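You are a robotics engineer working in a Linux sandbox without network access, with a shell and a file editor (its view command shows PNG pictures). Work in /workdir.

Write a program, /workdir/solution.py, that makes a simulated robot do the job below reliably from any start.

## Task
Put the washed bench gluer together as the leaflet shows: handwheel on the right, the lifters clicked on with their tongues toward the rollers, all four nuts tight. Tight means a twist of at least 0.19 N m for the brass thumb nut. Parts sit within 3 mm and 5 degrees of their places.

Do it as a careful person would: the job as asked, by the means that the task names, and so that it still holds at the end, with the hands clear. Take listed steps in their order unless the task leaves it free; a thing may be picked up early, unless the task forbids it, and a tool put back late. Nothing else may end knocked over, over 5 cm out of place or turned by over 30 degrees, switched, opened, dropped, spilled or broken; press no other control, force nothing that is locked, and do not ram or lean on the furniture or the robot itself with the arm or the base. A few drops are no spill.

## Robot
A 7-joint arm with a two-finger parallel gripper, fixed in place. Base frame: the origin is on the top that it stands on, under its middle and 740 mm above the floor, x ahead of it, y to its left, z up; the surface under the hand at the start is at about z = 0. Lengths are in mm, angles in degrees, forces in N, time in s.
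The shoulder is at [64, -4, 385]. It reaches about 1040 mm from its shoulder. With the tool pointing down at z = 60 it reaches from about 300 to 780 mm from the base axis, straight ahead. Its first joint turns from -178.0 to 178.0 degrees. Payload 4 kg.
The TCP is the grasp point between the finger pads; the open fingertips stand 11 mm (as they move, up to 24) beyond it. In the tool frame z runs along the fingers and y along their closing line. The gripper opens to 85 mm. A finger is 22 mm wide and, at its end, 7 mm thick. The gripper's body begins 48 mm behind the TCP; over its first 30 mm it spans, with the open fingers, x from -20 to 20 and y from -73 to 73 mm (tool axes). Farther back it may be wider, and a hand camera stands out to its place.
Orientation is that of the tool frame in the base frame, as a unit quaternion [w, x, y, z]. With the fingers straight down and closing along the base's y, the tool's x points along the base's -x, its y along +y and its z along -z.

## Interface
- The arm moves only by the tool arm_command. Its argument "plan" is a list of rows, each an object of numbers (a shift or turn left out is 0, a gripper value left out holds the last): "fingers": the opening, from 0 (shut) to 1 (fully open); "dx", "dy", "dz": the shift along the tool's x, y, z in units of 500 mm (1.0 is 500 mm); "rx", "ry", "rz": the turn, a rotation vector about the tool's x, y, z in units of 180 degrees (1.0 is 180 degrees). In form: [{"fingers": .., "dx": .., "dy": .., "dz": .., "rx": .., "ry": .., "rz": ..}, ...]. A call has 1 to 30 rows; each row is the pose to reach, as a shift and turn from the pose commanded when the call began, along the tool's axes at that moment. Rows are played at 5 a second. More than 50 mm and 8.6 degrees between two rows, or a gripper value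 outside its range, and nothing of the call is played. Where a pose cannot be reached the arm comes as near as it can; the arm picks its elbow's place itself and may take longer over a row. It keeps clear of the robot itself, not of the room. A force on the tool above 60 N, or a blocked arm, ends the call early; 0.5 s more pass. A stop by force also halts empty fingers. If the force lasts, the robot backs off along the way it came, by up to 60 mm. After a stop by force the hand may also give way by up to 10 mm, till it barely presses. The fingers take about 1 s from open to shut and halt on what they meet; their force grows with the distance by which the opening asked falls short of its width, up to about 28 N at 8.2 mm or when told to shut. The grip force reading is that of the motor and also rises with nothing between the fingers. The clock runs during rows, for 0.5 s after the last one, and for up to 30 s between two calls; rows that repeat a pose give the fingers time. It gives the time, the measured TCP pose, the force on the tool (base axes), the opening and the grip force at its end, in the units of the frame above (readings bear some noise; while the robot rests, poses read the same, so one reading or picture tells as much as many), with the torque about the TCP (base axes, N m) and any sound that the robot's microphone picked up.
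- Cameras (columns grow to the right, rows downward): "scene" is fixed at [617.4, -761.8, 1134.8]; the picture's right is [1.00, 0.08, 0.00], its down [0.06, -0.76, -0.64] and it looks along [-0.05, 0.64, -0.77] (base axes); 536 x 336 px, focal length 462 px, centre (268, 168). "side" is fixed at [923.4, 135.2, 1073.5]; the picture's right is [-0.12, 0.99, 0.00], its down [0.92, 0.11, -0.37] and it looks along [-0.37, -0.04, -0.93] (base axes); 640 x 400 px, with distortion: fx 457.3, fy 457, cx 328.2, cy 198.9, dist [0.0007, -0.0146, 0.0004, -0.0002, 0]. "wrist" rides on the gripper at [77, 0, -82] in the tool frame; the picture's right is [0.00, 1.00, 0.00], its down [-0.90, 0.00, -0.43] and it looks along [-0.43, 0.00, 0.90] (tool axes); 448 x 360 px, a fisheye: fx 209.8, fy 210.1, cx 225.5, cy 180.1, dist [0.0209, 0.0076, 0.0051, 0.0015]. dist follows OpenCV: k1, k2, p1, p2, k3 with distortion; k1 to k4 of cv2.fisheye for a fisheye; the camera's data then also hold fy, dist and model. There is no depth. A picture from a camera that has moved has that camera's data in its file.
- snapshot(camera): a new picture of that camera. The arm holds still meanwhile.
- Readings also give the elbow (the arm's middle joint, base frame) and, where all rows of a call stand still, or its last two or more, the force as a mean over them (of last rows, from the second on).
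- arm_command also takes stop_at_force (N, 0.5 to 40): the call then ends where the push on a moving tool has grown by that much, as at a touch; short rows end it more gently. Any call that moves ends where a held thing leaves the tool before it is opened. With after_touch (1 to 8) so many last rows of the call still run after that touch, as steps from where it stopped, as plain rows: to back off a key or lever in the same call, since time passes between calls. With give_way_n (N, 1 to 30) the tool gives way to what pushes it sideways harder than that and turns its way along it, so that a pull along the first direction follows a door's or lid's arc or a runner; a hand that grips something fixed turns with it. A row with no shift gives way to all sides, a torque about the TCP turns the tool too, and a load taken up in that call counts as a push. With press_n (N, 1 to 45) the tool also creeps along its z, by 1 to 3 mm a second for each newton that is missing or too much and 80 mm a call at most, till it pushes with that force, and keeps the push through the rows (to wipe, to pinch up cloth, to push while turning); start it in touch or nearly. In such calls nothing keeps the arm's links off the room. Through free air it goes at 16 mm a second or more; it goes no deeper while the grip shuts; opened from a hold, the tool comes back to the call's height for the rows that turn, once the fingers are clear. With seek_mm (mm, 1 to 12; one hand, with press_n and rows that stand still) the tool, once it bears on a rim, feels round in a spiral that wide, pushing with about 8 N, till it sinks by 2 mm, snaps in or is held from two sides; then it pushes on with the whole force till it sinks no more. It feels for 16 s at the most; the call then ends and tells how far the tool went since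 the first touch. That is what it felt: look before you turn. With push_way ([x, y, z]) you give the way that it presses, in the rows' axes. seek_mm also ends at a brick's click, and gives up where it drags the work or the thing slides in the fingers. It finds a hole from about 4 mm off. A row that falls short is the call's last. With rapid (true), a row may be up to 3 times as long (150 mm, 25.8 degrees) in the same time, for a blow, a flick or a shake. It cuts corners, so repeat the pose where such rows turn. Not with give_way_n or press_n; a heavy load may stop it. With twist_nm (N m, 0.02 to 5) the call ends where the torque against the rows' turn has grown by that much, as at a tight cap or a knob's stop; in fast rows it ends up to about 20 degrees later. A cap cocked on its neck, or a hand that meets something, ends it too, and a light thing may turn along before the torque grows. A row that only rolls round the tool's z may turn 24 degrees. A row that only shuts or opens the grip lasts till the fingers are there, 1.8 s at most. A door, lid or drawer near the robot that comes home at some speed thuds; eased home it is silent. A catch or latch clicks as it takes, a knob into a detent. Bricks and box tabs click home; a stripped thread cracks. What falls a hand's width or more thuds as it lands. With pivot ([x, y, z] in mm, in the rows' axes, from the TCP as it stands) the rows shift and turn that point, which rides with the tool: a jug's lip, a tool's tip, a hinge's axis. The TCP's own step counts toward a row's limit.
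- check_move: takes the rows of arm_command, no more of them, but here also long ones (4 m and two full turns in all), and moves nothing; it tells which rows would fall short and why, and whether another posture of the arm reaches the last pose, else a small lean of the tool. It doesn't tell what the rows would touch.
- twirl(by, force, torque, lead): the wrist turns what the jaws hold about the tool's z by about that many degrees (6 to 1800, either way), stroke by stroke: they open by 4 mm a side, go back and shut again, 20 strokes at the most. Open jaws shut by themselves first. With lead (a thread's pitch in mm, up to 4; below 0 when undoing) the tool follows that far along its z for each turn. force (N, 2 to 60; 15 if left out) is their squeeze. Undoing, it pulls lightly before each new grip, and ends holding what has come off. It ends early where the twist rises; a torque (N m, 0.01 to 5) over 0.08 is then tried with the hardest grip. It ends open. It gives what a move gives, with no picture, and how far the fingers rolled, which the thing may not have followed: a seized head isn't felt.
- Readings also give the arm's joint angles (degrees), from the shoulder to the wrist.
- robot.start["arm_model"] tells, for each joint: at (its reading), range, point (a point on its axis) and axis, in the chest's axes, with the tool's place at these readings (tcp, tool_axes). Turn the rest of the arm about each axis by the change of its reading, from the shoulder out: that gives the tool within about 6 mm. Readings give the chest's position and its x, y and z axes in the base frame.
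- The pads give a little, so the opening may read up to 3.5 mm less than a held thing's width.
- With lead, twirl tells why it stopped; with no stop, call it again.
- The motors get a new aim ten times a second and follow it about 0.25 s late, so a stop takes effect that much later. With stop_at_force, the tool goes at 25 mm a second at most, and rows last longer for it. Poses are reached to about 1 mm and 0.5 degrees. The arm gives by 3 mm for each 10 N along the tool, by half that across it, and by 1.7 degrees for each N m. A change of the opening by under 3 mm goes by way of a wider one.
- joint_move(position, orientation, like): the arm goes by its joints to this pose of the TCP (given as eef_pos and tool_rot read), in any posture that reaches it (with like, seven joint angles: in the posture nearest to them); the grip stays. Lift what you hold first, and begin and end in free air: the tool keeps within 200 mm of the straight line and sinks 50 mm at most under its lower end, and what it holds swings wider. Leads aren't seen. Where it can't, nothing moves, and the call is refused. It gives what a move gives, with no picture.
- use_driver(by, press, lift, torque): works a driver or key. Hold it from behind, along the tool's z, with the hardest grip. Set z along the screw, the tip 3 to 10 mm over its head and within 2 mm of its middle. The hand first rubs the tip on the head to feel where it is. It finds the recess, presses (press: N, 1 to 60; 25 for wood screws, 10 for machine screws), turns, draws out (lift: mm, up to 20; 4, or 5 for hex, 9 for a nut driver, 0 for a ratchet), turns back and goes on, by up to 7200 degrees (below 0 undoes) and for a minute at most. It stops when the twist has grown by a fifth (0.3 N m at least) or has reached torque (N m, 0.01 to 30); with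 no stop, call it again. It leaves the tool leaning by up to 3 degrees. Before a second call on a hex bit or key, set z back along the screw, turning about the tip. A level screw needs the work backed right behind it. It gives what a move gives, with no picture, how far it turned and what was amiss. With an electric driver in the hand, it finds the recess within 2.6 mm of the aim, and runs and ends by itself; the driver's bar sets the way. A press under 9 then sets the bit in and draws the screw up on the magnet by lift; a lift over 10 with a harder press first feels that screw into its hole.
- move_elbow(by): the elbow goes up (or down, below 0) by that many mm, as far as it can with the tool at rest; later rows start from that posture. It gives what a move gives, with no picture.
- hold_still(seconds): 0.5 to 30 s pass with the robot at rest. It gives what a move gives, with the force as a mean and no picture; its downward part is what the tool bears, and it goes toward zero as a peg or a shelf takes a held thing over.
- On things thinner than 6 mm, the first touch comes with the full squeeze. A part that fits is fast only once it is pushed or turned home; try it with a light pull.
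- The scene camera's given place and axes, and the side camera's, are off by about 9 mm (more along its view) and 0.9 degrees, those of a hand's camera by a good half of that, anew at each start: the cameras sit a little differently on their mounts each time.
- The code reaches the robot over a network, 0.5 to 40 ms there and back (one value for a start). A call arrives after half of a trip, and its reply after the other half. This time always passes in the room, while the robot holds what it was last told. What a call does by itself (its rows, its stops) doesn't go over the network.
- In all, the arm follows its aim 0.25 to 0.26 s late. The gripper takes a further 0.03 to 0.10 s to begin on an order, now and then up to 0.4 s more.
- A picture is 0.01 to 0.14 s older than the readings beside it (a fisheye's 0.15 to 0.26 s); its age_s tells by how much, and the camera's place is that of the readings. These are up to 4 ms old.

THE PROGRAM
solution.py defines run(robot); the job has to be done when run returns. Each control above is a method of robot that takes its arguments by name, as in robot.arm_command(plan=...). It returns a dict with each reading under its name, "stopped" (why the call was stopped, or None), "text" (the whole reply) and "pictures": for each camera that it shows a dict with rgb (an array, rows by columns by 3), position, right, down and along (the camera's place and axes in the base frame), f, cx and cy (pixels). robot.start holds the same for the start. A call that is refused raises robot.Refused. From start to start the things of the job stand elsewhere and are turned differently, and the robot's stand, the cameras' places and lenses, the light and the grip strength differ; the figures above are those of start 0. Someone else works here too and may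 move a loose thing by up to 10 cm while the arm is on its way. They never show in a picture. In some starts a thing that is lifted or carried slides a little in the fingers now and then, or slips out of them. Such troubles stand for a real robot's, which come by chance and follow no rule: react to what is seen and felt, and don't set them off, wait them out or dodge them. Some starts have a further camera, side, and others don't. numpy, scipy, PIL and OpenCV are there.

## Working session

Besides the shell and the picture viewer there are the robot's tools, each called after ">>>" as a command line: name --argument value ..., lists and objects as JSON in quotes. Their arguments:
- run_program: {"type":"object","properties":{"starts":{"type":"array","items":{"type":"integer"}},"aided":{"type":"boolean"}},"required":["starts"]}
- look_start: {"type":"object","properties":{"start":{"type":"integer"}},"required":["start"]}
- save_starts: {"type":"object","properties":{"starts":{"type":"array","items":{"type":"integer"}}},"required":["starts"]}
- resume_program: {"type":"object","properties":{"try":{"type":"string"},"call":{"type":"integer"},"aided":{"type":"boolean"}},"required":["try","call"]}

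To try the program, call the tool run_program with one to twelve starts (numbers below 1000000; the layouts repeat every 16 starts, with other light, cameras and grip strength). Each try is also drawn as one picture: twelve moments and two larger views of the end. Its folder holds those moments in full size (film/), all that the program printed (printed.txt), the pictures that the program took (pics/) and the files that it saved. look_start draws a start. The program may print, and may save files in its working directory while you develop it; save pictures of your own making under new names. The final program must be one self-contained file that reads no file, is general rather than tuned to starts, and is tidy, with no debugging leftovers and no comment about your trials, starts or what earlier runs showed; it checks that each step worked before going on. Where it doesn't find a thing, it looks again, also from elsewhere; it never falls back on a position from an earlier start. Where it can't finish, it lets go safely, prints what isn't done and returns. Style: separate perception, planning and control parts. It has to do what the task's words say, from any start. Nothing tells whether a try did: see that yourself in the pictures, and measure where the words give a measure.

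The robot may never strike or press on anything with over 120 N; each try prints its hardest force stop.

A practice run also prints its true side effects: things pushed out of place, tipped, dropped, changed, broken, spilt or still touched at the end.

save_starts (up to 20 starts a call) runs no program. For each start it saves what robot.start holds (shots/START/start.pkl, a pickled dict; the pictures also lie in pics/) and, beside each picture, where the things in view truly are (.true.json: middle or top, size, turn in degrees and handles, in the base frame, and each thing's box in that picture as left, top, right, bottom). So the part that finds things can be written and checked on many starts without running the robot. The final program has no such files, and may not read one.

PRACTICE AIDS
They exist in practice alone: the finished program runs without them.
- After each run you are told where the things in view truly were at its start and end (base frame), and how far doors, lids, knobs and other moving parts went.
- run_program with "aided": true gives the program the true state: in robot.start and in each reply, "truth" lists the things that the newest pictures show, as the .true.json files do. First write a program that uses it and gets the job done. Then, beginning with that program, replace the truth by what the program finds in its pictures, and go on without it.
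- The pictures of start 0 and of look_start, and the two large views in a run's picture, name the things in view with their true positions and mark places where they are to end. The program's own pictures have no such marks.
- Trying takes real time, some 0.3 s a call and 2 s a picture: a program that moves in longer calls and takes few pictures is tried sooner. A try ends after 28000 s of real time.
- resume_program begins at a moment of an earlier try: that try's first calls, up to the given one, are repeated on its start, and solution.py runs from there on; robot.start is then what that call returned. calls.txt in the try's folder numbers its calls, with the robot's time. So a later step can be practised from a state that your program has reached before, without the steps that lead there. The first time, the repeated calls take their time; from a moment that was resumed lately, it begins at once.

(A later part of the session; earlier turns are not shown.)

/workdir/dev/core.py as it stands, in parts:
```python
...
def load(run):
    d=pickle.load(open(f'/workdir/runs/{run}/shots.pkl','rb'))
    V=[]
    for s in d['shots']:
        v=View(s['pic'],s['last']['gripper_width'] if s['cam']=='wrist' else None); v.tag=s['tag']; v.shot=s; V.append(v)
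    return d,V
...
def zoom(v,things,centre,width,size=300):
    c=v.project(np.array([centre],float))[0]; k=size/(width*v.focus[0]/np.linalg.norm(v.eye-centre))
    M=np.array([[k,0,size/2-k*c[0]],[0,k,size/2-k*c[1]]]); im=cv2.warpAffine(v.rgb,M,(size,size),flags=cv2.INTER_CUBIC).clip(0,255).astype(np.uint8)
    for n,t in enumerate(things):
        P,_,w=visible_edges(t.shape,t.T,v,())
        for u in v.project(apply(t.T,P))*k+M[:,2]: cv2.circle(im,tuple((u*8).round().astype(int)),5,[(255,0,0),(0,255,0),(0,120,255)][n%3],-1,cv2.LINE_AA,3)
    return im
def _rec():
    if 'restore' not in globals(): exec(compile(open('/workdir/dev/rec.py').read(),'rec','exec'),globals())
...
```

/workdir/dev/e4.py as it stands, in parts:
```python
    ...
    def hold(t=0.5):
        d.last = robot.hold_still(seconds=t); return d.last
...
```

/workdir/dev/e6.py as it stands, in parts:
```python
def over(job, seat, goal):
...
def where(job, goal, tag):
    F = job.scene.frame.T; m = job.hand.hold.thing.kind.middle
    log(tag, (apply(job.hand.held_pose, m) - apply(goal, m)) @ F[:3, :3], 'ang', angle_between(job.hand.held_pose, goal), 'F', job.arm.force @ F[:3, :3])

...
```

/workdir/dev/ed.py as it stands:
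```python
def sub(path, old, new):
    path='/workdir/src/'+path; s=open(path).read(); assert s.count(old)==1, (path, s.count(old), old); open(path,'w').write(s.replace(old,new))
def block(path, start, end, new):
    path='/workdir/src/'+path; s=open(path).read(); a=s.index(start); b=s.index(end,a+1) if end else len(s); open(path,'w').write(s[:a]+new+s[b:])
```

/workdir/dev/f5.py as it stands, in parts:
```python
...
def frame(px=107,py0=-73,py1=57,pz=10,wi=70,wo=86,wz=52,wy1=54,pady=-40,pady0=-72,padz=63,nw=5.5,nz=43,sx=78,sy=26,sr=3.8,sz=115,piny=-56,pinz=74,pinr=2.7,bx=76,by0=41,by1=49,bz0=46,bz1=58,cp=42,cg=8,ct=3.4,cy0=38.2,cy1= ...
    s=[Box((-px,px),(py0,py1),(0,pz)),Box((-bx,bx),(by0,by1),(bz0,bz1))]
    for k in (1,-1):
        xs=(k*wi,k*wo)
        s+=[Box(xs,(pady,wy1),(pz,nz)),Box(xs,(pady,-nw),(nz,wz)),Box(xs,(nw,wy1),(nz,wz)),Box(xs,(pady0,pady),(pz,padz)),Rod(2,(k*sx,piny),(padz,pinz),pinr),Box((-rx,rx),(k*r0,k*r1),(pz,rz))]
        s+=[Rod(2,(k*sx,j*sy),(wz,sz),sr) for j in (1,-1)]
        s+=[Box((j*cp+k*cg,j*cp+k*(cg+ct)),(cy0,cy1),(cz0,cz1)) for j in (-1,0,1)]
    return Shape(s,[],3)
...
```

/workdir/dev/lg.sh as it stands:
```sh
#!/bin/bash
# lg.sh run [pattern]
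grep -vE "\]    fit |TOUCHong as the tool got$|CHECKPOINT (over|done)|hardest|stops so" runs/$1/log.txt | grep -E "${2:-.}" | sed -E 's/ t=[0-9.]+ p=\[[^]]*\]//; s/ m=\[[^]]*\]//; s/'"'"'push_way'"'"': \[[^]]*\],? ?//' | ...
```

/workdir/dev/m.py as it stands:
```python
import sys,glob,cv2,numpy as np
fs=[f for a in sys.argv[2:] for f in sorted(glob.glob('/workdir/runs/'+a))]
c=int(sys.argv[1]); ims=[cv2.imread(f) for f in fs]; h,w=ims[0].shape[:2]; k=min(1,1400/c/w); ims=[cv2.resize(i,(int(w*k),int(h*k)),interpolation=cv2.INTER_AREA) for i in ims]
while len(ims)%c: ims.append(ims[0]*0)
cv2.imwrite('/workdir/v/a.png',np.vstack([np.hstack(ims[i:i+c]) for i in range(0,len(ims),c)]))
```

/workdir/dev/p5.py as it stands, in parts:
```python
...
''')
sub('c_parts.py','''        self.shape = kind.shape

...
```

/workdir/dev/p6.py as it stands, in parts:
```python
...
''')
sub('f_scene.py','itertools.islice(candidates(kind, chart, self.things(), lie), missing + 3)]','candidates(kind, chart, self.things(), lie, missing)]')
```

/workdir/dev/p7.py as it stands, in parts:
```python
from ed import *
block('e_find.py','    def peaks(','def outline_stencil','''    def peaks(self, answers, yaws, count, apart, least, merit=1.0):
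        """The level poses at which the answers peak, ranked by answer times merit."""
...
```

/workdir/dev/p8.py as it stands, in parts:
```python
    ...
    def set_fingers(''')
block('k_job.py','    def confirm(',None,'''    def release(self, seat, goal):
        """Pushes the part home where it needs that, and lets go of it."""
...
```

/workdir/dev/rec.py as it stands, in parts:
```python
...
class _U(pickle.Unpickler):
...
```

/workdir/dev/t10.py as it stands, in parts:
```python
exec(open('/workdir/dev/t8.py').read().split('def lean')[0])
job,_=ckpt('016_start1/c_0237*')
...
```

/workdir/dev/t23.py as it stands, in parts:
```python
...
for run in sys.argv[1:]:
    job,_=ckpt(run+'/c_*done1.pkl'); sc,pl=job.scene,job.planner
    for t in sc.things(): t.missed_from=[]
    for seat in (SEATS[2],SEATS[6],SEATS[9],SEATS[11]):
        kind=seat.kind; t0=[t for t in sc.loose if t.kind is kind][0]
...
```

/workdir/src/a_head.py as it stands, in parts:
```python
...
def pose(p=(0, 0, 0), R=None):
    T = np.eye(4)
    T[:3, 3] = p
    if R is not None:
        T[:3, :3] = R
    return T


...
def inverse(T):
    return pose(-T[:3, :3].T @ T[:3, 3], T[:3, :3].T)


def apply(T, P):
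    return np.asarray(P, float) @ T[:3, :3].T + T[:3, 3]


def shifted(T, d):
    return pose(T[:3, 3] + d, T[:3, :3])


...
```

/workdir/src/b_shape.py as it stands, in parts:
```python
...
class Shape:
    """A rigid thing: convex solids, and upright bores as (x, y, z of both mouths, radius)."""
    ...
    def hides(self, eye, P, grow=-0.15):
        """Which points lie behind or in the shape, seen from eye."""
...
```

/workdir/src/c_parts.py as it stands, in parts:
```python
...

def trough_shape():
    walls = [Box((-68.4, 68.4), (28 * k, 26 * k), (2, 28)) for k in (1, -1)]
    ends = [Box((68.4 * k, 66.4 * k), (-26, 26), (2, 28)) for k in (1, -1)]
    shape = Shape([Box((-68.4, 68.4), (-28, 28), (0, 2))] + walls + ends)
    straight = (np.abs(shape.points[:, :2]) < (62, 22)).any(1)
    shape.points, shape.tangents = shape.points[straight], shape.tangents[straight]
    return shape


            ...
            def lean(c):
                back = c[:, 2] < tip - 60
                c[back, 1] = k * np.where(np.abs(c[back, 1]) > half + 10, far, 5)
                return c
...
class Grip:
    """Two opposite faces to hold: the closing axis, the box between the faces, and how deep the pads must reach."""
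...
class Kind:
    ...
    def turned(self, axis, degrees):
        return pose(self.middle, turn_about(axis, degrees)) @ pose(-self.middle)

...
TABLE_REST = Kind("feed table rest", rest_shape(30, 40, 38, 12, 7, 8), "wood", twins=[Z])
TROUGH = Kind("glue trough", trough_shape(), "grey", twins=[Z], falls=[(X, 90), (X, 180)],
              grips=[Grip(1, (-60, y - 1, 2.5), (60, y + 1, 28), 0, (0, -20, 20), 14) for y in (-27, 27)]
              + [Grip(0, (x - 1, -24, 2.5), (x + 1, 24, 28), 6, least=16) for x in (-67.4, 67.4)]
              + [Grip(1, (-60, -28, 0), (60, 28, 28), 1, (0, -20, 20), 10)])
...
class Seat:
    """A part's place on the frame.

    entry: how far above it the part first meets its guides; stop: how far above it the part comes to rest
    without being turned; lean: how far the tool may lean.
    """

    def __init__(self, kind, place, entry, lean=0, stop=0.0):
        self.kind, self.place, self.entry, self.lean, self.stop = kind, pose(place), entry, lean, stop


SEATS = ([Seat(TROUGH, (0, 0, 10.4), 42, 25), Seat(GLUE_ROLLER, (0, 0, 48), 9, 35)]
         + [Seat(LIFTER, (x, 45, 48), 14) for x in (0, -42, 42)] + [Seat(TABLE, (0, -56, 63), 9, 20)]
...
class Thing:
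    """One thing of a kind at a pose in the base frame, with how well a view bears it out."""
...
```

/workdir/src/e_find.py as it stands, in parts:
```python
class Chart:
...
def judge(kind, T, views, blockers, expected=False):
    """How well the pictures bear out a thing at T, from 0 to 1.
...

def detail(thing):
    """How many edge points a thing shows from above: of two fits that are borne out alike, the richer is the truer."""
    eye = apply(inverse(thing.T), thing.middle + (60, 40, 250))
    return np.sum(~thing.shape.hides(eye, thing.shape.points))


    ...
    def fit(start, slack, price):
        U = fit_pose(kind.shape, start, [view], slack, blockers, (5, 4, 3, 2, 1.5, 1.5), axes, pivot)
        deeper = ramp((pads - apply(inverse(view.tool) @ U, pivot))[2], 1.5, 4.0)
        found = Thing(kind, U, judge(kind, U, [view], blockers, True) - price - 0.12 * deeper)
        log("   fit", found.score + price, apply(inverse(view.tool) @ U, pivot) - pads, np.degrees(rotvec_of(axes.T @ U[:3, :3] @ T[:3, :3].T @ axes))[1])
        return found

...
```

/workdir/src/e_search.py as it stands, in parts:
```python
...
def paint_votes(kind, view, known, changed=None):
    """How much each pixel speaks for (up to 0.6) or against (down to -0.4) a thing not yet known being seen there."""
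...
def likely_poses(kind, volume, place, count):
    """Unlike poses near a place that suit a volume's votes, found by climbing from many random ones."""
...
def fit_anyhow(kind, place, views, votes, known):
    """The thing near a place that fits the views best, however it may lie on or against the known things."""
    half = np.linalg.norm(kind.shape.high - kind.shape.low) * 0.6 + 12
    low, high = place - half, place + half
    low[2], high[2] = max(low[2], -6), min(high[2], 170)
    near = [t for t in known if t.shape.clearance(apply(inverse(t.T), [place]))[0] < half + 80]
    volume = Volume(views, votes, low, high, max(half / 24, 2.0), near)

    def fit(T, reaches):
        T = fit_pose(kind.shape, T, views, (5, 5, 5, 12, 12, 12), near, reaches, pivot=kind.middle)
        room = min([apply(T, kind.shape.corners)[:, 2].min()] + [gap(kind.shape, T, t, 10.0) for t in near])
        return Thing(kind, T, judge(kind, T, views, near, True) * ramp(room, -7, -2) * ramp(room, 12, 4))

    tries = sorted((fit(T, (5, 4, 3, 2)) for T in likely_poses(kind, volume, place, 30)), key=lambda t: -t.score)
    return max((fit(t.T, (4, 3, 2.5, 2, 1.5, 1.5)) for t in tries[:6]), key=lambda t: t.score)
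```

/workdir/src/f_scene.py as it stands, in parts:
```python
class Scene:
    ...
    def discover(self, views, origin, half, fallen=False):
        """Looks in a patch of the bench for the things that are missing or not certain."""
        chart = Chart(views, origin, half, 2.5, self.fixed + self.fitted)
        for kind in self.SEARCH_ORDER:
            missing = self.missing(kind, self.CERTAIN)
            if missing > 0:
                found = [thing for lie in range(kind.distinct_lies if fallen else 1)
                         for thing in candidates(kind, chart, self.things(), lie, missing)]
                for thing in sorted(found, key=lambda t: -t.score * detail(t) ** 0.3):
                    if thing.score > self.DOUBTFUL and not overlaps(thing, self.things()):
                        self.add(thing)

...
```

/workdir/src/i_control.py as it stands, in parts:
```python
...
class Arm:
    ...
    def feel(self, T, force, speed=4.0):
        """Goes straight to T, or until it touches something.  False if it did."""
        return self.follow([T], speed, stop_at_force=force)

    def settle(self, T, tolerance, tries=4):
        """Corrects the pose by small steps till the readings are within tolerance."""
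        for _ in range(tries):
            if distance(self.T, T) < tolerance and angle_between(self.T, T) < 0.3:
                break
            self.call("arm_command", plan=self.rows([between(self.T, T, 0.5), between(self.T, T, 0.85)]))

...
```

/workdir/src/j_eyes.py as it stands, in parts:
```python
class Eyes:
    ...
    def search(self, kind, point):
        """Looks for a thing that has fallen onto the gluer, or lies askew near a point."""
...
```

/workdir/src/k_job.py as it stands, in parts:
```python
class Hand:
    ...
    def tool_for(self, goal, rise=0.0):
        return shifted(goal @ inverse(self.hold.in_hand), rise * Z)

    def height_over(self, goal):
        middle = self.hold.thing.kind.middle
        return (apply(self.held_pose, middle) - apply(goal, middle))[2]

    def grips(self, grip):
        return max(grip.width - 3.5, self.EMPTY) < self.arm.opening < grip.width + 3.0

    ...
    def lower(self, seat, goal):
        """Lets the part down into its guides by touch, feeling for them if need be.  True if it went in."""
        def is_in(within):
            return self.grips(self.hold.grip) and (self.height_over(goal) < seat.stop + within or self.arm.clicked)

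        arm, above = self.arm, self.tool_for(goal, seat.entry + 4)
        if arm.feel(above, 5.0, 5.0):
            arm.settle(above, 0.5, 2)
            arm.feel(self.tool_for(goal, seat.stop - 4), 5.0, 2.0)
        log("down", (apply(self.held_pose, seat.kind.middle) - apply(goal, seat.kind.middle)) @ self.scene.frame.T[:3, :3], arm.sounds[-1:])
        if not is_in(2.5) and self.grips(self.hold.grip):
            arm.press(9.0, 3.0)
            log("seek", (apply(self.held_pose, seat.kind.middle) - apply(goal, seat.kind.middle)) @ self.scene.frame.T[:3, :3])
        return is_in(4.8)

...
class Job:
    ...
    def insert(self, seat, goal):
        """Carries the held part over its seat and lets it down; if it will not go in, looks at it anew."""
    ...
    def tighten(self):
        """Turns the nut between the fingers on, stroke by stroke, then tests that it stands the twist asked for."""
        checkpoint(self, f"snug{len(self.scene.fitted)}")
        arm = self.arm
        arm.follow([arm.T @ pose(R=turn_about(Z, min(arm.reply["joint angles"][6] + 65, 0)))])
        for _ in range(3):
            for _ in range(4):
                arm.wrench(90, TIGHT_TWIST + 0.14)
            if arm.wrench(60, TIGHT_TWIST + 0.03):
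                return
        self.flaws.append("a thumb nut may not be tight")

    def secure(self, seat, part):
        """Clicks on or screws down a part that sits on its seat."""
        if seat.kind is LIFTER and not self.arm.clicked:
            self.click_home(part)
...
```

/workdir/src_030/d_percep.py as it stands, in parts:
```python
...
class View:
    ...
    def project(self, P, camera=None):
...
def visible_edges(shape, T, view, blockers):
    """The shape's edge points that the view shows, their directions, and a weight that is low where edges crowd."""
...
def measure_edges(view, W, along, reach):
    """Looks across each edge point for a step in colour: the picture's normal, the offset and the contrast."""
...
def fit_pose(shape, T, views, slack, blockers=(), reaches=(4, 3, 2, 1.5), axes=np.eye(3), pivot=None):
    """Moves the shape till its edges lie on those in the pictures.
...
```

View /workdir/v/a.png

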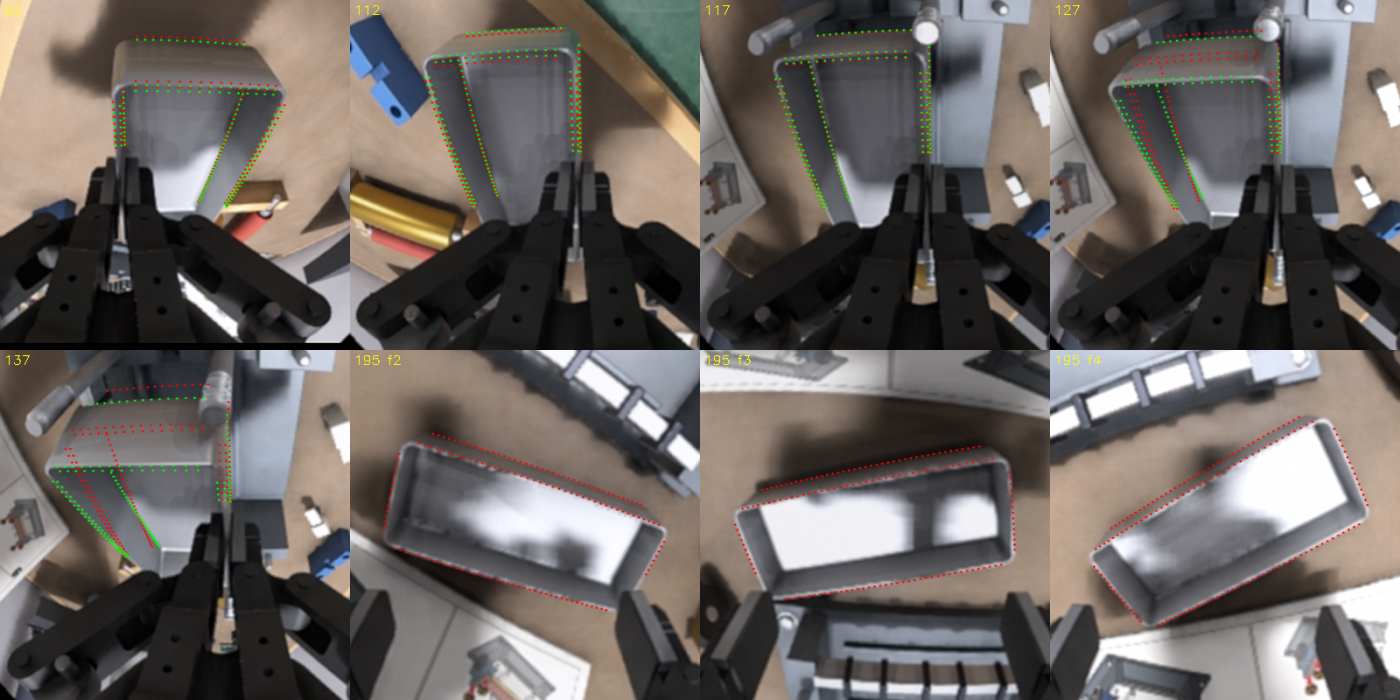

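```bash
cd /workdir; python - <<'E'
import glob,re,collections
st=collections.defaultdict(list)
for f in sorted(glob.glob('runs/0[23]*/log.txt')):
    seat=None
    for l in open(f):
        m=re.search(r'CHECKPOINT over(\d+)',l)
        if m: seat=int(m[1])
        m=re.match(r'\[\d+\] (down|seek) \[(.*?)\]',l)
        if m and seat is not None: st[seat].append((f[5:-8],m[1],[float(x) for x in m[2].split()]))
for e in st[0]: print(e)
for s in sorted(st):
    d=[e for e in st[s] if e[1]=='down']; k=[e for e in st[s] if e[1]=='seek']; stop=8 if s>10 else 0
    print(s,len(d),'seeks',len(k),'failed',[(e[0],e[2][2]) for e in k if e[2][2]>stop+4.8])
E
```

```text
('023_start0', 'down', [0.65, -0.01, -0.53])
('023_start15', 'down', [0.71, -0.31, 39.96])
('023_start15', 'seek', [4.42, 0.15, 16.93])
('023_start15', 'down', [0.15, 0.03, 19.1])
('023_start15', 'seek', [-1.89, 0.36, 0.52])
('023_start3', 'down', [-0.28, 0.31, -0.7])
('023_start5', 'down', [-0.09, 0.27, 0.07])
('025_start14', 'down', [0.09, 0.73, -0.51])
('025_start2', 'down', [0.15, -0.38, 0.59])
('025_start3', 'down', [-0.51, -0.04, -0.24])
('025_start6', 'down', [-0.09, 0.14, 0.41])
('029_start14', 'down', [0.33, -0.07, -3.23])
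('029_start2', 'down', [0.04, 0.13, -0.1])
('029_start6', 'down', [-0.07, -0.11, -0.41])
('029_start8', 'down', [0.25, 0.27, -0.9])
('030_start10', 'down', [0.16, -0.47, 40.09])
('030_start10', 'seek', [1.69, 0.99, -1.28])
('030_start11', 'down', [0.5, -0.09, -0.61])
('030_start12', 'down', [0.09, -0.14, -1.0])
('030_start7', 'down', [-0.32, 0.32, -3.51])
('030_start9', 'down', [-0.32, -0.15, 0.62])
('032_start17', 'down', [-0.31, 0.97, 41.38])
('032_start17', 'seek', [2.83, 0.43, 0.22])
('032_start18', 'down', [-0.37, 0.48, -0.48])
('032_start19', 'down', [0.57, -0.02, 0.01])
('032_start20', 'down', [-0.07, -0.07, -1.05])
('032_start21', 'down', [1.63, 0.41, 40.51])
('032_start21', 'seek', [3.12, 0.62, 18.72])
('032_start21', 'down', [-0.42, -0.1, 38.24])
('032_start21', 'seek', [2.71, 0.71, 17.92])
('032_start21', 'down', [1.31, 0.15, 40.84])
('032_start21', 'seek', [2.32, 0.79, 18.77])
0 25 seeks 7 failed [('023_start15', 16.93), ('032_start21', 18.72), ('032_start21', 17.92), ('032_start21', 18.77)]
1 21 seeks 1 failed []
2 20 seeks 9 failed []
3 20 seeks 8 failed []
4 27 seeks 16 failed [('023_start15', 7.24), ('025_start3', 16.47), ('030_start9', 6.91), ('030_start9', 6.5), ('030_start9', 6.87)]
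5 16 seeks 0 failed []
6 16 seeks 2 failed []
7 14 seeks 0 failed []
8 15 seeks 3 failed []
9 17 seeks 6 failed []
10 12 seeks 1 failed []
11 12 seeks 1 failed []
12 8 seeks 0 failed []
13 9 seeks 2 failed []
14 7 seeks 1 failed []
```

```bash
cd /workdir; dev/lg.sh 032_start16 . 170 | grep -v "elbow [0-9]" | head -50; ls runs/032_start16/o_*f[23].png | xargs -n1 basename | tr '\n' ' '; grep -n "^\s*\[12[0-2]\]" runs/032_start21/log.txt | cut -c1-330
```

```text
[74] frame [491.32 194.73  -0.  ] 45.04 mount [-0.62 -1.   -3.2 ] [ 0.88 -1.36  0.08]
[74] [('leaflet', 0.58), ('table', 0.85), ('roller', 0.84), ('roller', 0.77), ('trough', 0.79), ('rest', 0.76), ('block', 0.95), ('block', 0.92), ('lifter', 0.88), ('lift
[75] CHECKPOINT survey
[90] hover glue trough [ 305.09 -151.38   14.14] moved 2.08 0.19 score 0.83
[96] grip 2.5 2.0 off [-1.01  0.74  0.69] force 26.2
[99] held 0.67 w 2.5 force [-0.1  0.3 -0.9]
[104] put down at 0.16 [-1.2  0.  -1.5] eased 0.0 [0. 0. 1.]
[111] hover glue trough [523.78 -27.19  14.07] moved 0.94 0.39 score 0.9
[116] grip 2.6 2.0 off [-0.08  0.09  0.25] force 26.6
[119] held 0.61 w 2.6 force [-0.2 -0.1 -2. ]
[121] DROP glue trough [  6.56  -0.65 179.78]
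[123] TROUBLE dropped for practice
[144] search glue trough [ 22.56 -93.35  27.  ] 1.2
[160] found 0.9 [572.98 145.56  23.24] [ 0.12 -0.02 -0.99]
[162] confirm 0.48 rise 1.77 2.07
[168] confirm 0.51 rise 6.68 5.19
[172] confirm 0.49 rise 3.44 2.78
[177] hover glue trough [573.02 145.56  23.18] moved 0.07 0.13 score 0.87
[181] grip 56.3 56.0 off [ 0.4  -0.12  0.64] force 30.9
[184] held 0.84 w 56.3 force [-0.1  0.  -2.3]
[188] put down at 2.96 [-0.2  0.4 -3.2] eased 0.0 [ 0.  0. -1.]
[195] hover glue trough [534.59 -16.07  14.06] moved 1.48 0.12 score 0.82
[200] grip 56.0 56.0 off [0.05 0.37 0.43] force 30.8
[203] held 0.84 w 56.0 force [-0.1 -0.5 -1.4]
[207] put down at 5.49 [ 0.3  0.7 -3. ] eased 0.0 [ 0.  0. -1.]
[214] hover glue trough [534.7  -16.12  14.04] moved 1.49 0.17 score 0.8
[220] grip 56.0 56.0 off [0.57 0.19 0.74] force 30.8
[223] held 0.82 w 56.0 force [-0.4  0.6 -2.2]
[227] put down at 0.45 [ 0.6 -0.8 -2.4] eased 0.0 [ 0.  0. -1.]
[234] hover glue trough [534.26 -17.91  14.04] moved 0.64 0.22 score 0.82
[240] grip 56.1 56.0 off [ 0.02  0.76 -0.35] force 30.2
[243] held 0.88 w 56.1 force [-0.4 -0.8 -1.8]
[247] put down at 0.54 [-0.1  0.3 -0.6] eased 0.0 [ 0.  0. -1.]
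[254] hover glue trough [534.48 -16.79  13.87] moved 0.83 0.08 score 0.87
[260] grip 56.2 56.0 off [0.28 0.14 0.02] force 30.2
[263] held 0.82 w 56.2 force [-1.4  0.1 -2.1]
[267] put down at 3.95 [ 0.2 -0.2 -2.3] eased 0.0 [ 0.  0. -1.]
[274] hover glue trough [533.8  -16.14  13.88] moved 1.23 0.17 score 0.89
[278] grip 56.2 56.0 off [ 0.87 -1.   -0.19] force 31.0
[281] held 0.84 w 56.2 force [-0.1  0.2 -2.9]
[285] put down at -0.83 [ 0.1 -0.4 -2.3] eased 0.0 [ 0.  0. -1.]
[288] TROUBLE the glue trough cannot be held as it needs to be
[292] hover glue trough [532.91 -16.92  14.  ] moved 1.09 0.28 score 0.85
[298] grip 56.3 56.0 off [-0.54 -0.31  1.09] force 30.6
[301] held 0.84 w 56.3 force [ 0.1  0.1 -1.3]
[305] put down at 1.72 [-0.2 -1.  -1.3] eased 0.0 [ 0.  0. -1.]
[312] hover glue trough [534.4  -16.46  14.01] moved 1.04 0.09 score 0.83
[316] grip 55.9 56.0 off [-0.14 -0.08  0.08] force 30.3
[319] held 0.9 w 55.9 force [ 0.9  1.  -2.4]
[323] put down at 0.31 [-0.5  0.8 -1.6] eased 0.0 [ 0.  0. -1.]
o_0160f2.png o_0160f3.png 44:   [121] arm_comm 13 {'stop_at_force': 5.0} t=160.8 p=[512.6, 177.8, 87.5] f=[0.3, 0.0, -3.2] m=[-0.08, -0.04, 0.01] w=2.6 q7=16 stopped in row 7: TOUCHong as the tool got
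45:[121] down [ 1.63  0.41 40.51] []
46:   [122] arm_comm 3 {'press_n': 9.0, 'push_way': [0.16724358935902586, 0.002707637176618337, 0.9859118878070338], 'seek_mm': 3.0} t=165.6 p=[511.3, 176.8, 65.7] f=[0.8, 0.5, -2.3] m=[-0.03, -0.02, -0.01] w=2.6 q7=18 the tool went since the first touch: [-1.4, -0.6, -19.7] | stopped in row 3: it sank and bears again, or is hel
47:[122] seek [ 3.12  0.62 18.72]
```

```bash
cd /workdir; python dev/m.py 4 032_start16/o_0160f*.png 032_start16/o_0184.png  032_start16/o_020*.png 032_start16/o_0223.png 032_start16/o_0243.png 032_start16/o_0263.png; grep -h -B1 "down \[.* 4[01]\.[0-9]*\]" runs/023_start15/log.txt runs/030_start10/log.txt runs/032_start17/log.txt runs/032_start21/log.txt | cut -c1-200
```

```text
   [104] arm_comm 13 {'stop_at_force': 5.0} t=142.8 p=[431.4, 337.8, 88.9] f=[0.0, 0.0, -2.4] m=[0.07, -0.04, -0.01] w=3.0 q7=-55 stopped in row 6: TOUCHong as the tool got
[104] down [ 0.16 -0.47 40.09] []
--
   [103] arm_comm 13 {'stop_at_force': 5.0} t=137.1 p=[381.4, 336.0, 91.4] f=[-0.3, 0.7, -2.5] m=[0.05, -0.02, -0.01] w=3.0 q7=-70 stopped in row 5: TOUCHong as the tool got
[103] down [-0.31  0.97 41.38] []
--
   [121] arm_comm 13 {'stop_at_force': 5.0} t=160.8 p=[512.6, 177.8, 87.5] f=[0.3, 0.0, -3.2] m=[-0.08, -0.04, 0.01] w=2.6 q7=16 stopped in row 7: TOUCHong as the tool got
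[121] down [ 1.63  0.41 40.51] []
--
   [142] arm_comm 13 {'stop_at_force': 5.0} t=193.2 p=[517.8, 182.7, 83.8] f=[-0.8, 0.3, -1.8] m=[0.01, -0.06, -0.01] w=2.6 q7=14 stopped in row 5: TOUCHong as the tool got
[142] down [ 1.31  0.15 40.84] []
```

View /workdir/v/a.png

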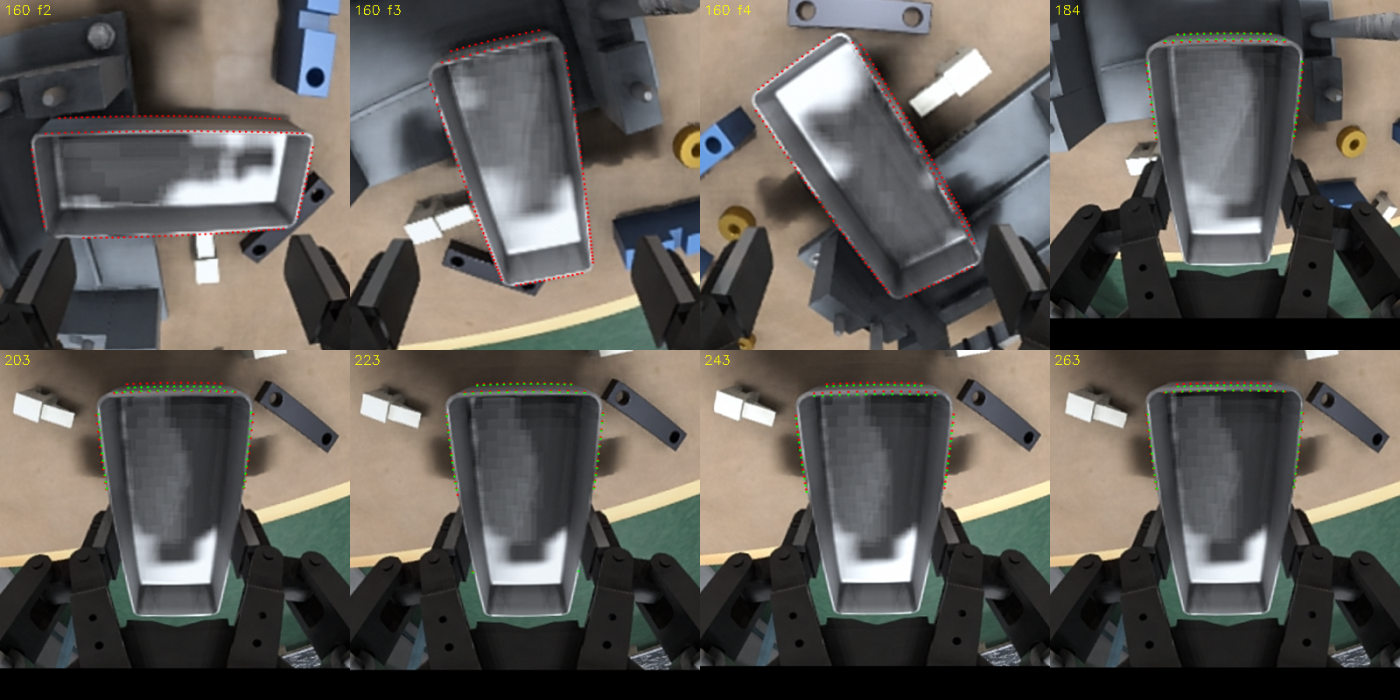

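```bash
cd /workdir; cat > dev/t25.py <<'E'
from core import *
from core import _rec
import core
_rec()
ims=[]
for p in ('032_start21/d_*.pkl','032_start16/d_*.pkl'):
    d=core._U(open(sorted(glob.glob('/workdir/runs/'+p))[0],'rb')).load(); V=d['views'][2:]
    t0=time.time(); f=fit_anyhow(TROUGH,d['place'],d['views'],[paint_votes(TROUGH,v,d['known']) for v in d['views']],d['known']); print(f.score,f.T[2,:3],detail(f),time.time()-t0)
    T=f.T@TROUGH.turned(X,180) if f.T[2,2]<0 else f.T
    T=fit_pose(TROUGH.shape,T,V,(5,5,5,5,5,5),d['known']); print('upright',judge(TROUGH,T,d['views'],d['known'],True),T[:3,3],T[2,:3],detail(Thing(TROUGH,T)))
    for v in V:
        P,al,w=visible_edges(TROUGH.shape,T,v,d['known']); n,off,c=measure_edges(v,apply(T,P),al@T[:3,:3].T,3)
        W=apply(T,P); out=np.where(np.abs(al[:,:1])>.5,np.sign(P[:,1:2])*Y,np.sign(P[:,:1])*X)@T[:3,:3].T
        g=((v.project(W+out)-v.project(W))*n).sum(1)
        key=[(round(abs(p[1]) if abs(a[0])>.5 else abs(p[0]),1),round(p[2])) for p,a in zip(P,al)]
        print('  ',[(k,round(float(np.median((off/g)[[x==k for x in key]])),1),round(float(np.median(c[[x==k for x in key]])),2)) for k in sorted(set(key)) if sum(x==k for x in key)>6].__repr__().replace('np.float64',''))
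        ims.append(zoom(v,[Thing(TROUGH,T)],apply(T,(60,0,14)),90,460))
cv2.imwrite('/workdir/v/a.png',np.vstack([np.hstack(ims[:3]),np.hstack(ims[3:])])[...,::-1])
E
cd dev; python t25.py
```

```text
0.7799329872367398 [-0.  0. -1.] 153 6.493729829788208
upright 0.677788698152728 [377.56 249.53  -0.11] [-0.01  0.01  1.  ] 336
   [(((26.0), 28), 0.2, 0.28), (((28.0), 28), 0.0, 0.38), (((66.4), 2), -1.2, 0.49), (((66.4), 28), 0.4, 0.25), (((68.4), 28), -0.0, 0.27)]
   [(((26.0), 2), -0.9, 0.54), (((26.0), 28), 0.4, 0.33), (((28.0), 0), -1.1, 0.24), (((28.0), 28), 0.3, 0.25), (((66.4), 2), -0.8, 0.47), (((66.4), 28), -0.0, 0.3), (((68.4), 28), 0.1, 0.22)]
   [(((26.0), 28), -0.0, 0.23), (((28.0), 28), 0.1, 0.33), (((66.4), 2), -1.3, 0.45), (((66.4), 28), 0.6, 0.28), (((68.4), 28), 0.4, 0.22)]
0.8961329740754213 [ 0.12 -0.02 -0.99] 153 7.432659864425659
upright 0.7499479473320199 [571.91 147.06   9.19] [0.13 0.01 0.99] 334
   [(((26.0), 2), -0.5, 0.48), (((26.0), 28), 0.5, 0.43), (((28.0), 0), -0.9, 0.31), (((28.0), 28), 0.2, 0.52), (((66.4), 2), -0.9, 0.45), (((66.4), 28), 0.4, 0.39), (((68.4), 28), 0.2, 0.62)]
   [(((26.0), 2), -0.5, 0.36), (((26.0), 28), 0.6, 0.32), (((28.0), 28), -0.2, 0.38), (((66.4), 2), 0.7, 0.53), (((66.4), 28), 0.3, 0.38), (((68.4), 0), -0.6, 0.35), (((68.4), 28), 0.3, 0.34)]
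   [(((26.0), 2), -0.8, 0.27), (((26.0), 28), 0.4, 0.38), (((28.0), 0), 0.0, 0.45), (((28.0), 28), -0.1, 0.4), (((66.4), 2), -0.4, 0.47), (((66.4), 28), 0.7, 0.42), (((68.4), 28), 0.1, 0.44)]
```

View /workdir/v/a.png

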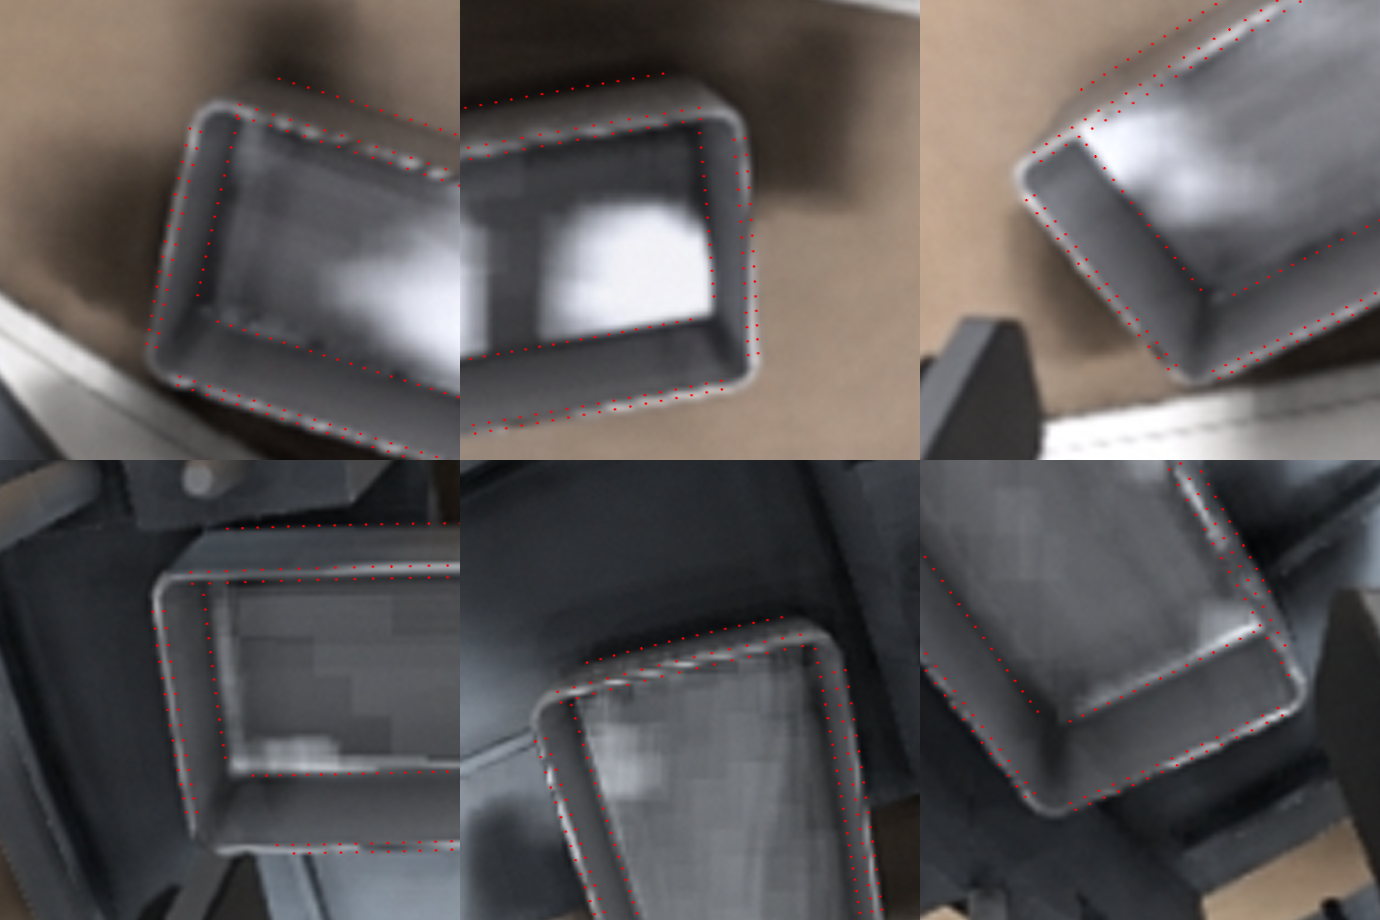

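```bash
cd /workdir; cat > /tmp/p.py <<'E'
import sys; sys.path.insert(0,'/workdir/dev')
from ed import *
block('c_parts.py','def trough_shape():','    straight = ','''def trough_shape():
    def draft(c):
        return c * np.where(c[:, 2:] < 3, (0.985, 0.964, 1), 1)
    walls = [Box((-68.5, 68.5), (28 * k, 26.4 * k), (2, 28), corners=draft) for k in (1, -1)]
    ends = [Box((68.5 * k, 66.9 * k), (-26.4, 26.4), (2, 28), corners=draft) for k in (1, -1)]
    shape = Shape([Box((-68.5, 68.5), (-28, 28), (0, 2), corners=draft)] + walls + ends)
''')
sub('c_parts.py','twins=[Z], falls=[(X, 90), (X, 180)],\n              grips=[Grip(1, (-60, y - 1','twins=[Z], falls=[(X, 90), (Y, 90), (X, 180)],\n              grips=[Grip(1, (-60, y - 1')
sub('c_parts.py','''    without being turned; lean: how far the tool may lean.
    """

    def __init__(self, kind, place, entry, lean=0, stop=0.0):
        self.kind, self.place, self.entry, self.lean, self.stop = kind, pose(place), entry, lean, stop
''','''    without being turned; lean: how far the tool may lean; asides: shifts to the right at which to feel for the way in.
    """

    def __init__(self, kind, place, entry, lean=0, stop=0.0, asides=(0.0,)):
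        self.kind, self.place, self.entry, self.lean, self.stop, self.asides = kind, pose(place), entry, lean, stop, asides
''')
sub('c_parts.py','Seat(TROUGH, (0, 0, 10.4), 42, 25)','Seat(TROUGH, (0, 0, 10.4), 42, 25, asides=(0.0, 1.8, -1.8))')
sub('e_find.py','''def detail(thing):
    """How many edge points a thing shows from above: of two fits that are borne out alike, the richer is the truer."""
    eye = apply(inverse(thing.T), thing.middle + (60, 40, 250))
    return np.sum(~thing.shape.hides(eye, thing.shape.points))
''','''def likelihood(thing):
    """A fit's score, raised with the edges that it shows from above: of two fits alike, the richer is the truer."""
    eye = apply(inverse(thing.T), thing.middle + (60, 40, 250))
    return thing.score * np.sum(~thing.shape.hides(eye, thing.shape.points)) ** 0.3
''')
sub('f_scene.py','sorted(found, key=lambda t: -t.score * detail(t) ** 0.3)','sorted(found, key=likelihood, reverse=True)')
sub('e_search.py','''    tries = sorted((fit(T, (5, 4, 3, 2)) for T in likely_poses(kind, volume, place, 30)), key=lambda t: -t.score)
    return max((fit(t.T, (4, 3, 2.5, 2, 1.5, 1.5)) for t in tries[:6]), key=lambda t: t.score)
''','''    tries = sorted((fit(T, (5, 4, 3, 2)) for T in likely_poses(kind, volume, place, 30)), key=likelihood, reverse=True)
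    starts = [t.T for t in tries[:6]] + [tries[0].T @ kind.turned(axis, 180) for axis in (X, Y, Z) if kind.spin is not Z]
    return max((fit(T, (4, 3, 2.5, 2, 1.5, 1.5)) for T in starts), key=likelihood)
''')
sub('k_job.py','''        arm, above = self.arm, self.tool_for(goal, seat.entry + 4)
        if arm.feel(above, 5.0, 5.0):
            arm.settle(above, 0.5, 2)
            arm.feel(self.tool_for(goal, seat.stop - 4), 5.0, 2.0)
        log("down", (apply(self.held_pose, seat.kind.middle) - apply(goal, seat.kind.middle)) @ self.scene.frame.T[:3, :3], arm.sounds[-1:])
''','''        arm = self.arm
        for aside in seat.asides:
            aim = shifted(goal, aside * self.scene.frame.T[:3, 0])
            above = self.tool_for(aim, seat.entry + 4)
            if arm.feel(above, 5.0, 5.0):
                arm.settle(above, 0.5, 2)
                if len(seat.asides) == 1 or arm.feel(self.tool_for(aim, seat.entry - 6), 2.5, 1.0):
                    arm.feel(self.tool_for(aim, seat.stop - 4), 5.0, 2.0)
            log("down", (apply(self.held_pose, seat.kind.middle) - apply(goal, seat.kind.middle)) @ self.scene.frame.T[:3, :3], arm.sounds[-1:])
            if self.height_over(goal) < seat.entry - 10 or not self.grips(self.hold.grip):
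                break
''')
E
python /tmp/p.py; cd dev; sed -i 's/detail(f)/likelihood(f)/; s/,detail(Thing(TROUGH,T))//' t25.py; python t25.py; sed -i 's/for seat in (SEATS\[2\],SEATS\[6\],SEATS\[9\],SEATS\[11\]):/for seat in [SEATS[int(i)] for i in os.environ.get("S","2,6,9,11").split(",")]:/; s#/c_\*done1.pkl#/c_*survey.pkl#' t23.py; S=0 python t23.py 032_start21 032_start19
```

```text
0.5252918620872266 [-0.   -0.69  0.73] 2.9700067352928237 7.264436483383179
upright 0.5238686061163605 [388.58 243.73  28.52] [ 0.01 -0.69  0.73]
   [(((26.4), 28), 0.5, 0.14), (((27.0), 0), 1.9, 0.39), (((28.0), 28), -0.7, 0.12), (((66.9), 28), -0.8, 0.09), (((68.5), 28), 0.1, 0.04)]
   [(((25.4), 2), 0.0, 0.0), (((26.4), 28), 0.9, 0.31), (((27.0), 0), -0.2, 0.22), (((28.0), 28), -0.1, 0.31), (((65.9), 2), -0.1, 0.08), (((66.9), 28), -0.4, 0.02), (((68.5), 28), 0.2, 0.01)]
   [(((26.4), 28), 1.0, 0.2), (((27.0), 0), 0.1, 0.27), (((28.0), 28), -0.2, 0.21), (((66.9), 28), -0.3, 0.04), (((68.5), 28), 0.3, 0.02)]
0.4315233914528707 [ 0.12 -0.92  0.38] 2.311692299674196 8.200677156448364
upright 0.401280520434125 [583.09 154.34  34.77] [ 0.13 -0.91  0.39]
   [(((25.4), 2), 28.5, 0.03), (((27.0), 0), -3.4, 0.05), (((28.0), 28), -0.3, 0.39), (((65.9), 2), -27.4, 0.02), (((67.5), 0), -26.2, 0.01)]
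   [(((26.4), 28), 0.5, 0.22), (((27.0), 0), 0.2, 0.33), (((28.0), 28), -0.7, 0.22), (((66.9), 28), 0.6, 0.14), (((67.5), 0), -0.2, 0.32), (((68.5), 28), 0.4, 0.12)]
   [(((25.4), 2), 0.7, 0.02), (((26.4), 28), 0.7, 0.09), (((27.0), 0), -0.0, 0.04), (((28.0), 28), 1.6, 0.11), (((65.9), 2), 0.1, 0.25), (((66.9), 28), -0.3, 0.32), (((68.5), 28), 0.1, 0.28)]
032_start21 glue trough [0. 1. 0.] NONE 6
032_start21 glue trough [-1.  0.  0.] 2:20>35[0. 0. 1.] SEAT 2
032_start21 glue trough [ 0.  0. -1.] 56:50>40[-1.  0.  0.] 56:10>45[0. 0. 1.] SEAT 8
032_start19 glue trough [0. 1. 0.] NONE 8
032_start19 glue trough [-1.  0.  0.] 56:10>45[0. 0. 1.] 2:40>35[0. 0. 1.] SEAT 5
032_start19 glue trough [ 0.  0. -1.] NONE 8
```

```bash
cd /workdir; ls runs/*/d_*.pkl; for r in 17 18 20; do echo == $r; dev/lg.sh 032_start$r 'TROUBLE|DROP|search|found|put down|left the tool|CHECKPOINT|hover|way out' 150 | awk '/DROP/{f=1} f' | head -60; done
```

```text
runs/032_start16/d_0160.pkl
runs/032_start17/d_0231.pkl
runs/032_start18/d_0354.pkl
runs/032_start20/d_0670.pkl
runs/032_start20/d_0803.pkl
runs/032_start20/d_1054.pkl
runs/032_start21/d_0195.pkl
== 17
[190] DROP sheet lifter [ -3.25  37.18 159.6 ]
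[192] TROUBLE dropped for practice
[214] search sheet lifter [116.94 151.28  15.  ] 1.0
[231] found 0.85 [241.86 161.48   7.87] [ 1.   -0.   -0.02]
[252] hover sheet lifter [241.5  161.84   7.87] moved 0.48 0.14 score 0.64
   [265] arm_comm 16 {} f=[0.1, -1.0, -0.2] w=0.3 q7=133 heard: thud, thud | stopped in row 16: the held thing left the tool; the commanded pose is no
<run_path>.Trouble: the arm stopped on its way: stopped in row 16: the held thing left the tool; the commanded pose is now the measured one
    log("TROUBLE", trouble)
    if TROUBLES[0] > TROUBLES[1]: raise RuntimeError(f'gave up: {a}')
RuntimeError: gave up: ('TROUBLE', Trouble('the arm stopped on its way: stopped in row 16: the held thing left the tool; the commanded pose is now the
== 18
[309] DROP feed table [  4.35 -46.73 107.18]
[311] TROUBLE dropped for practice
[337] search feed table [ 55.88 -34.19  69.  ] 1.12
[354] found 0.24 [396.06 353.83  71.99] [0.01 0.99 0.16]
[429] TROUBLE no feed table is to be seen
    log("TROUBLE", trouble)
    if TROUBLES[0] > TROUBLES[1]: raise RuntimeError(f'gave up: {a}')
RuntimeError: gave up: ('TROUBLE', Trouble('the fingers cannot get at the feed table'))
== 20
[628] DROP thumb nut [-60.18  23.92 173.26]
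[630] TROUBLE dropped for practice
[655] search thumb nut [-19.78  25.47  69.  ] 0.39
[670] found 0.82 [453.5  200.77  51.08] [-0.08  1.    0.04]
[688] TROUBLE the fingers cannot get at the thumb nut
[695] hover thumb nut [695.24 291.89   5.9 ] moved 0.48 0.01 score 0.91
[734] hover thumb nut [807.94 229.52   5.87] moved 0.48 0.01 score 0.94
[746] put down at 0.32 [-0.4 -0.2  0.4] eased 0.0 [0. 0. 1.]
[755] hover thumb nut [533.93  25.33   6.  ] moved 0.35 0.01 score 0.83
[768] DROP thumb nut [ 51.1  -56.35 145.81]
[770] TROUBLE dropped for practice
[787] search thumb nut [-11.14 212.14  69.  ] 0.26
[803] found 0.08 [313.13 338.77  49.24] [ 0.64 -0.76  0.05]
[822] hover thumb nut [838.72 326.53   5.94] moved 0.08 0.01 score 0.94
[835] put down at -2.4 [-0.5 -1.   0.6] eased 0.0 [0. 0. 1.]
[843] hover thumb nut [534.81  26.94   5.99] moved 1.88 0.0 score 0.86
[885] TROUBLE the fingers cannot get at the thumb nut
[947] hover thumb nut [656.41 699.26  12.09] moved 1.06 1.73 score 0.85
[962] put down at 1.24 [ 0.4 -0.1 -0.4] eased 0.0 [0.71 0.71 0.  ]
[970] hover thumb nut [539.57  24.23  12.06] moved 5.53 1.05 score 0.83
[974] hover thumb nut [539.54  24.68  12.04] moved 0.46 0.05 score 0.86
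[988] put down at -1.37 [ 0.3 -0.9  1.6] eased 35.0 [0. 0. 1.]
[996] hover thumb nut [500.99 -43.76   5.98] moved 5.56 0.0 score 0.76
[1001] hover thumb nut [501.24 -43.66   5.95] moved 0.27 0.01 score 0.77
[1012] DROP thumb nut [ 32.63 -29.56 173.45]
[1014] TROUBLE dropped for practice
[1038] search thumb nut [ 18.36 -29.71  75.  ] 0.62
[1054] found 0.86 [523.63 189.21  73.52] [ 0.05 -0.06 -1.  ]
[1074] hover thumb nut [523.07 189.96  73.52] moved 0.94 0.06 score 0.78
[1078] hover thumb nut [523.46 190.15  73.51] moved 0.44 0.23 score 0.85
[1084] way out [ -6.   -10.39  45.  ]
[1094] put down at 0.74 [0.1 0.3 0.1] eased 0.0 [-1.  0.  0.]
[1104] hover thumb nut [535.48  28.16  12.1 ] moved 4.06 8.33 score 0.81
[1108] hover thumb nut [535.25  28.66  12.06] moved 0.86 3.03 score 0.78
[1125] put down at -0.62 [-0.6 -0.3  0.3] eased 35.0 [0. 0. 1.]
[1134] hover thumb nut [500.72 -43.57   5.99] moved 5.82 0.0 score 0.76
[1139] hover thumb nut [500.97 -43.75   5.97] moved 0.31 0.0 score 0.85
[1249] TROUBLE the fingers cannot get at the thumb nut
[1312] TROUBLE the fingers cannot get at the thumb nut
    log("TROUBLE", trouble)
    if TROUBLES[0] > TROUBLES[1]: raise RuntimeError(f'gave up: {a}')
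RuntimeError: gave up: ('TROUBLE', Trouble('the fingers cannot get at the thumb nut'))
```

```bash
cd /workdir; grep -H "left the tool" runs/0[23]*/log.txt | grep "arm_comm" | sed -E 's/runs\///; s/\/log.txt: */ /; s/ f=.* w=/ w=/; s/stopped in row/row/; s/: the held.*//' | cut -c1-150; grep -n -A14 "^\[252\] hover" runs/032_start17/log.txt | cut -c1-200
```

```text
023_start15 [209] arm_comm 14 {} t=303.7 p=[515.7, 83.2, 117.7] w=0.0 q7=73 row 7
025_start2 [443] arm_comm 6 {} t=650.7 p=[338.7, 444.0, 80.0] w=0.0 q7=23 row 6
025_start2 [558] arm_comm 7 {} t=824.4 p=[-30.5, 414.8, 140.2] w=0.0 q7=-58 row 7
025_start6 [197] arm_comm 18 {} t=284.9 p=[491.8, 230.5, 175.7] w=0.0 q7=20 heard: thud | row 14
029_start2 [424] arm_comm 20 {'stop_at_force': 15.0} t=602.4 p=[339.8, 462.0, 74.6] w=0.1 q7=20 row 1
029_start6 [226] arm_comm 16 {} t=329.0 p=[365.1, 274.2, 208.6] w=0.1 q7=-112 heard: thud | row 11
030_start13 [443] arm_comm 6 {} t=654.6 p=[233.4, 489.4, 68.3] w=0.0 q7=41 row 6
030_start7 [322] arm_comm 6 {} t=449.0 p=[575.1, 63.0, 87.1] w=0.0 q7=118 row 6
030_start7 [700] arm_comm 17 {} t=998.6 p=[420.8, 310.8, 163.1] w=0.2 q7=26 row 7
030_start7 [807] arm_comm 17 {} t=1181.6 p=[363.9, 235.3, 94.8] w=0.1 q7=-76 row 16
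030_start9 [500] arm_comm 18 {} t=741.9 p=[159.7, 452.5, 120.9] w=0.0 q7=76 row 9
030_start9 [786] arm_comm 6 {} t=1152.1 p=[160.1, 401.6, 64.5] w=0.1 q7=96 row 6
032_start17 [265] arm_comm 16 {} t=391.9 p=[229.2, 514.3, 74.5] w=0.3 q7=133 heard: thud, thud | row 16
032_start19 [336] arm_comm 16 {} t=488.8 p=[519.6, -164.9, 186.6] w=0.2 q7=47 heard: thud | row 16
032_start19 [446] arm_comm 8 {'stop_at_force': 3.0} t=660.0 p=[547.8, -17.5, 67.5] w=0.3 q7=83 row 2
89:[252] hover sheet lifter [241.5  161.84   7.87] moved 0.48 0.14 score 0.64
90-[258] grip 40.8 41.0 off [ 0.01  0.3  -0.44] force 42.0
91-[261]    fit 0.71 [-0.23 -0.    0.  ] 0.0
92-[261]    fit 0.73 [-1.21 -0.    1.68] 1.31
93-[261] held 0.71 w 40.8 force [-0.4  0.2  0.5]
94-[263] elbow 20 34 miss 9.24 off 164.71 room [130.52 189.12 124.72] q [ 23.  63. -47.  80.  11.  76.  59.]
95-   [265] arm_comm 16 {} t=391.9 p=[229.2, 514.3, 74.5] f=[0.1, -1.0, -0.2] m=[0.02, 0.05, -0.01] w=0.3 q7=133 heard: thud, thud | stopped in row 16: the held thing left the tool; the commanded pose
96-Traceback (most recent call last):
97-  File "solution.py", line 2128, in place
98-    goal = self.fetch(seat)
99-  File "solution.py", line 2017, in fetch
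100-    self.hand.put_down(goal)
101-    ~~~~~~~~~~~~~~~~~~^^^^^^
102-  File "solution.py", line 1958, in put_down
103-    self.arm.travel(self.tool_for(release, 40), self.planner.space(), self.hold.grip.width, self.hold.load, 30.0)
```

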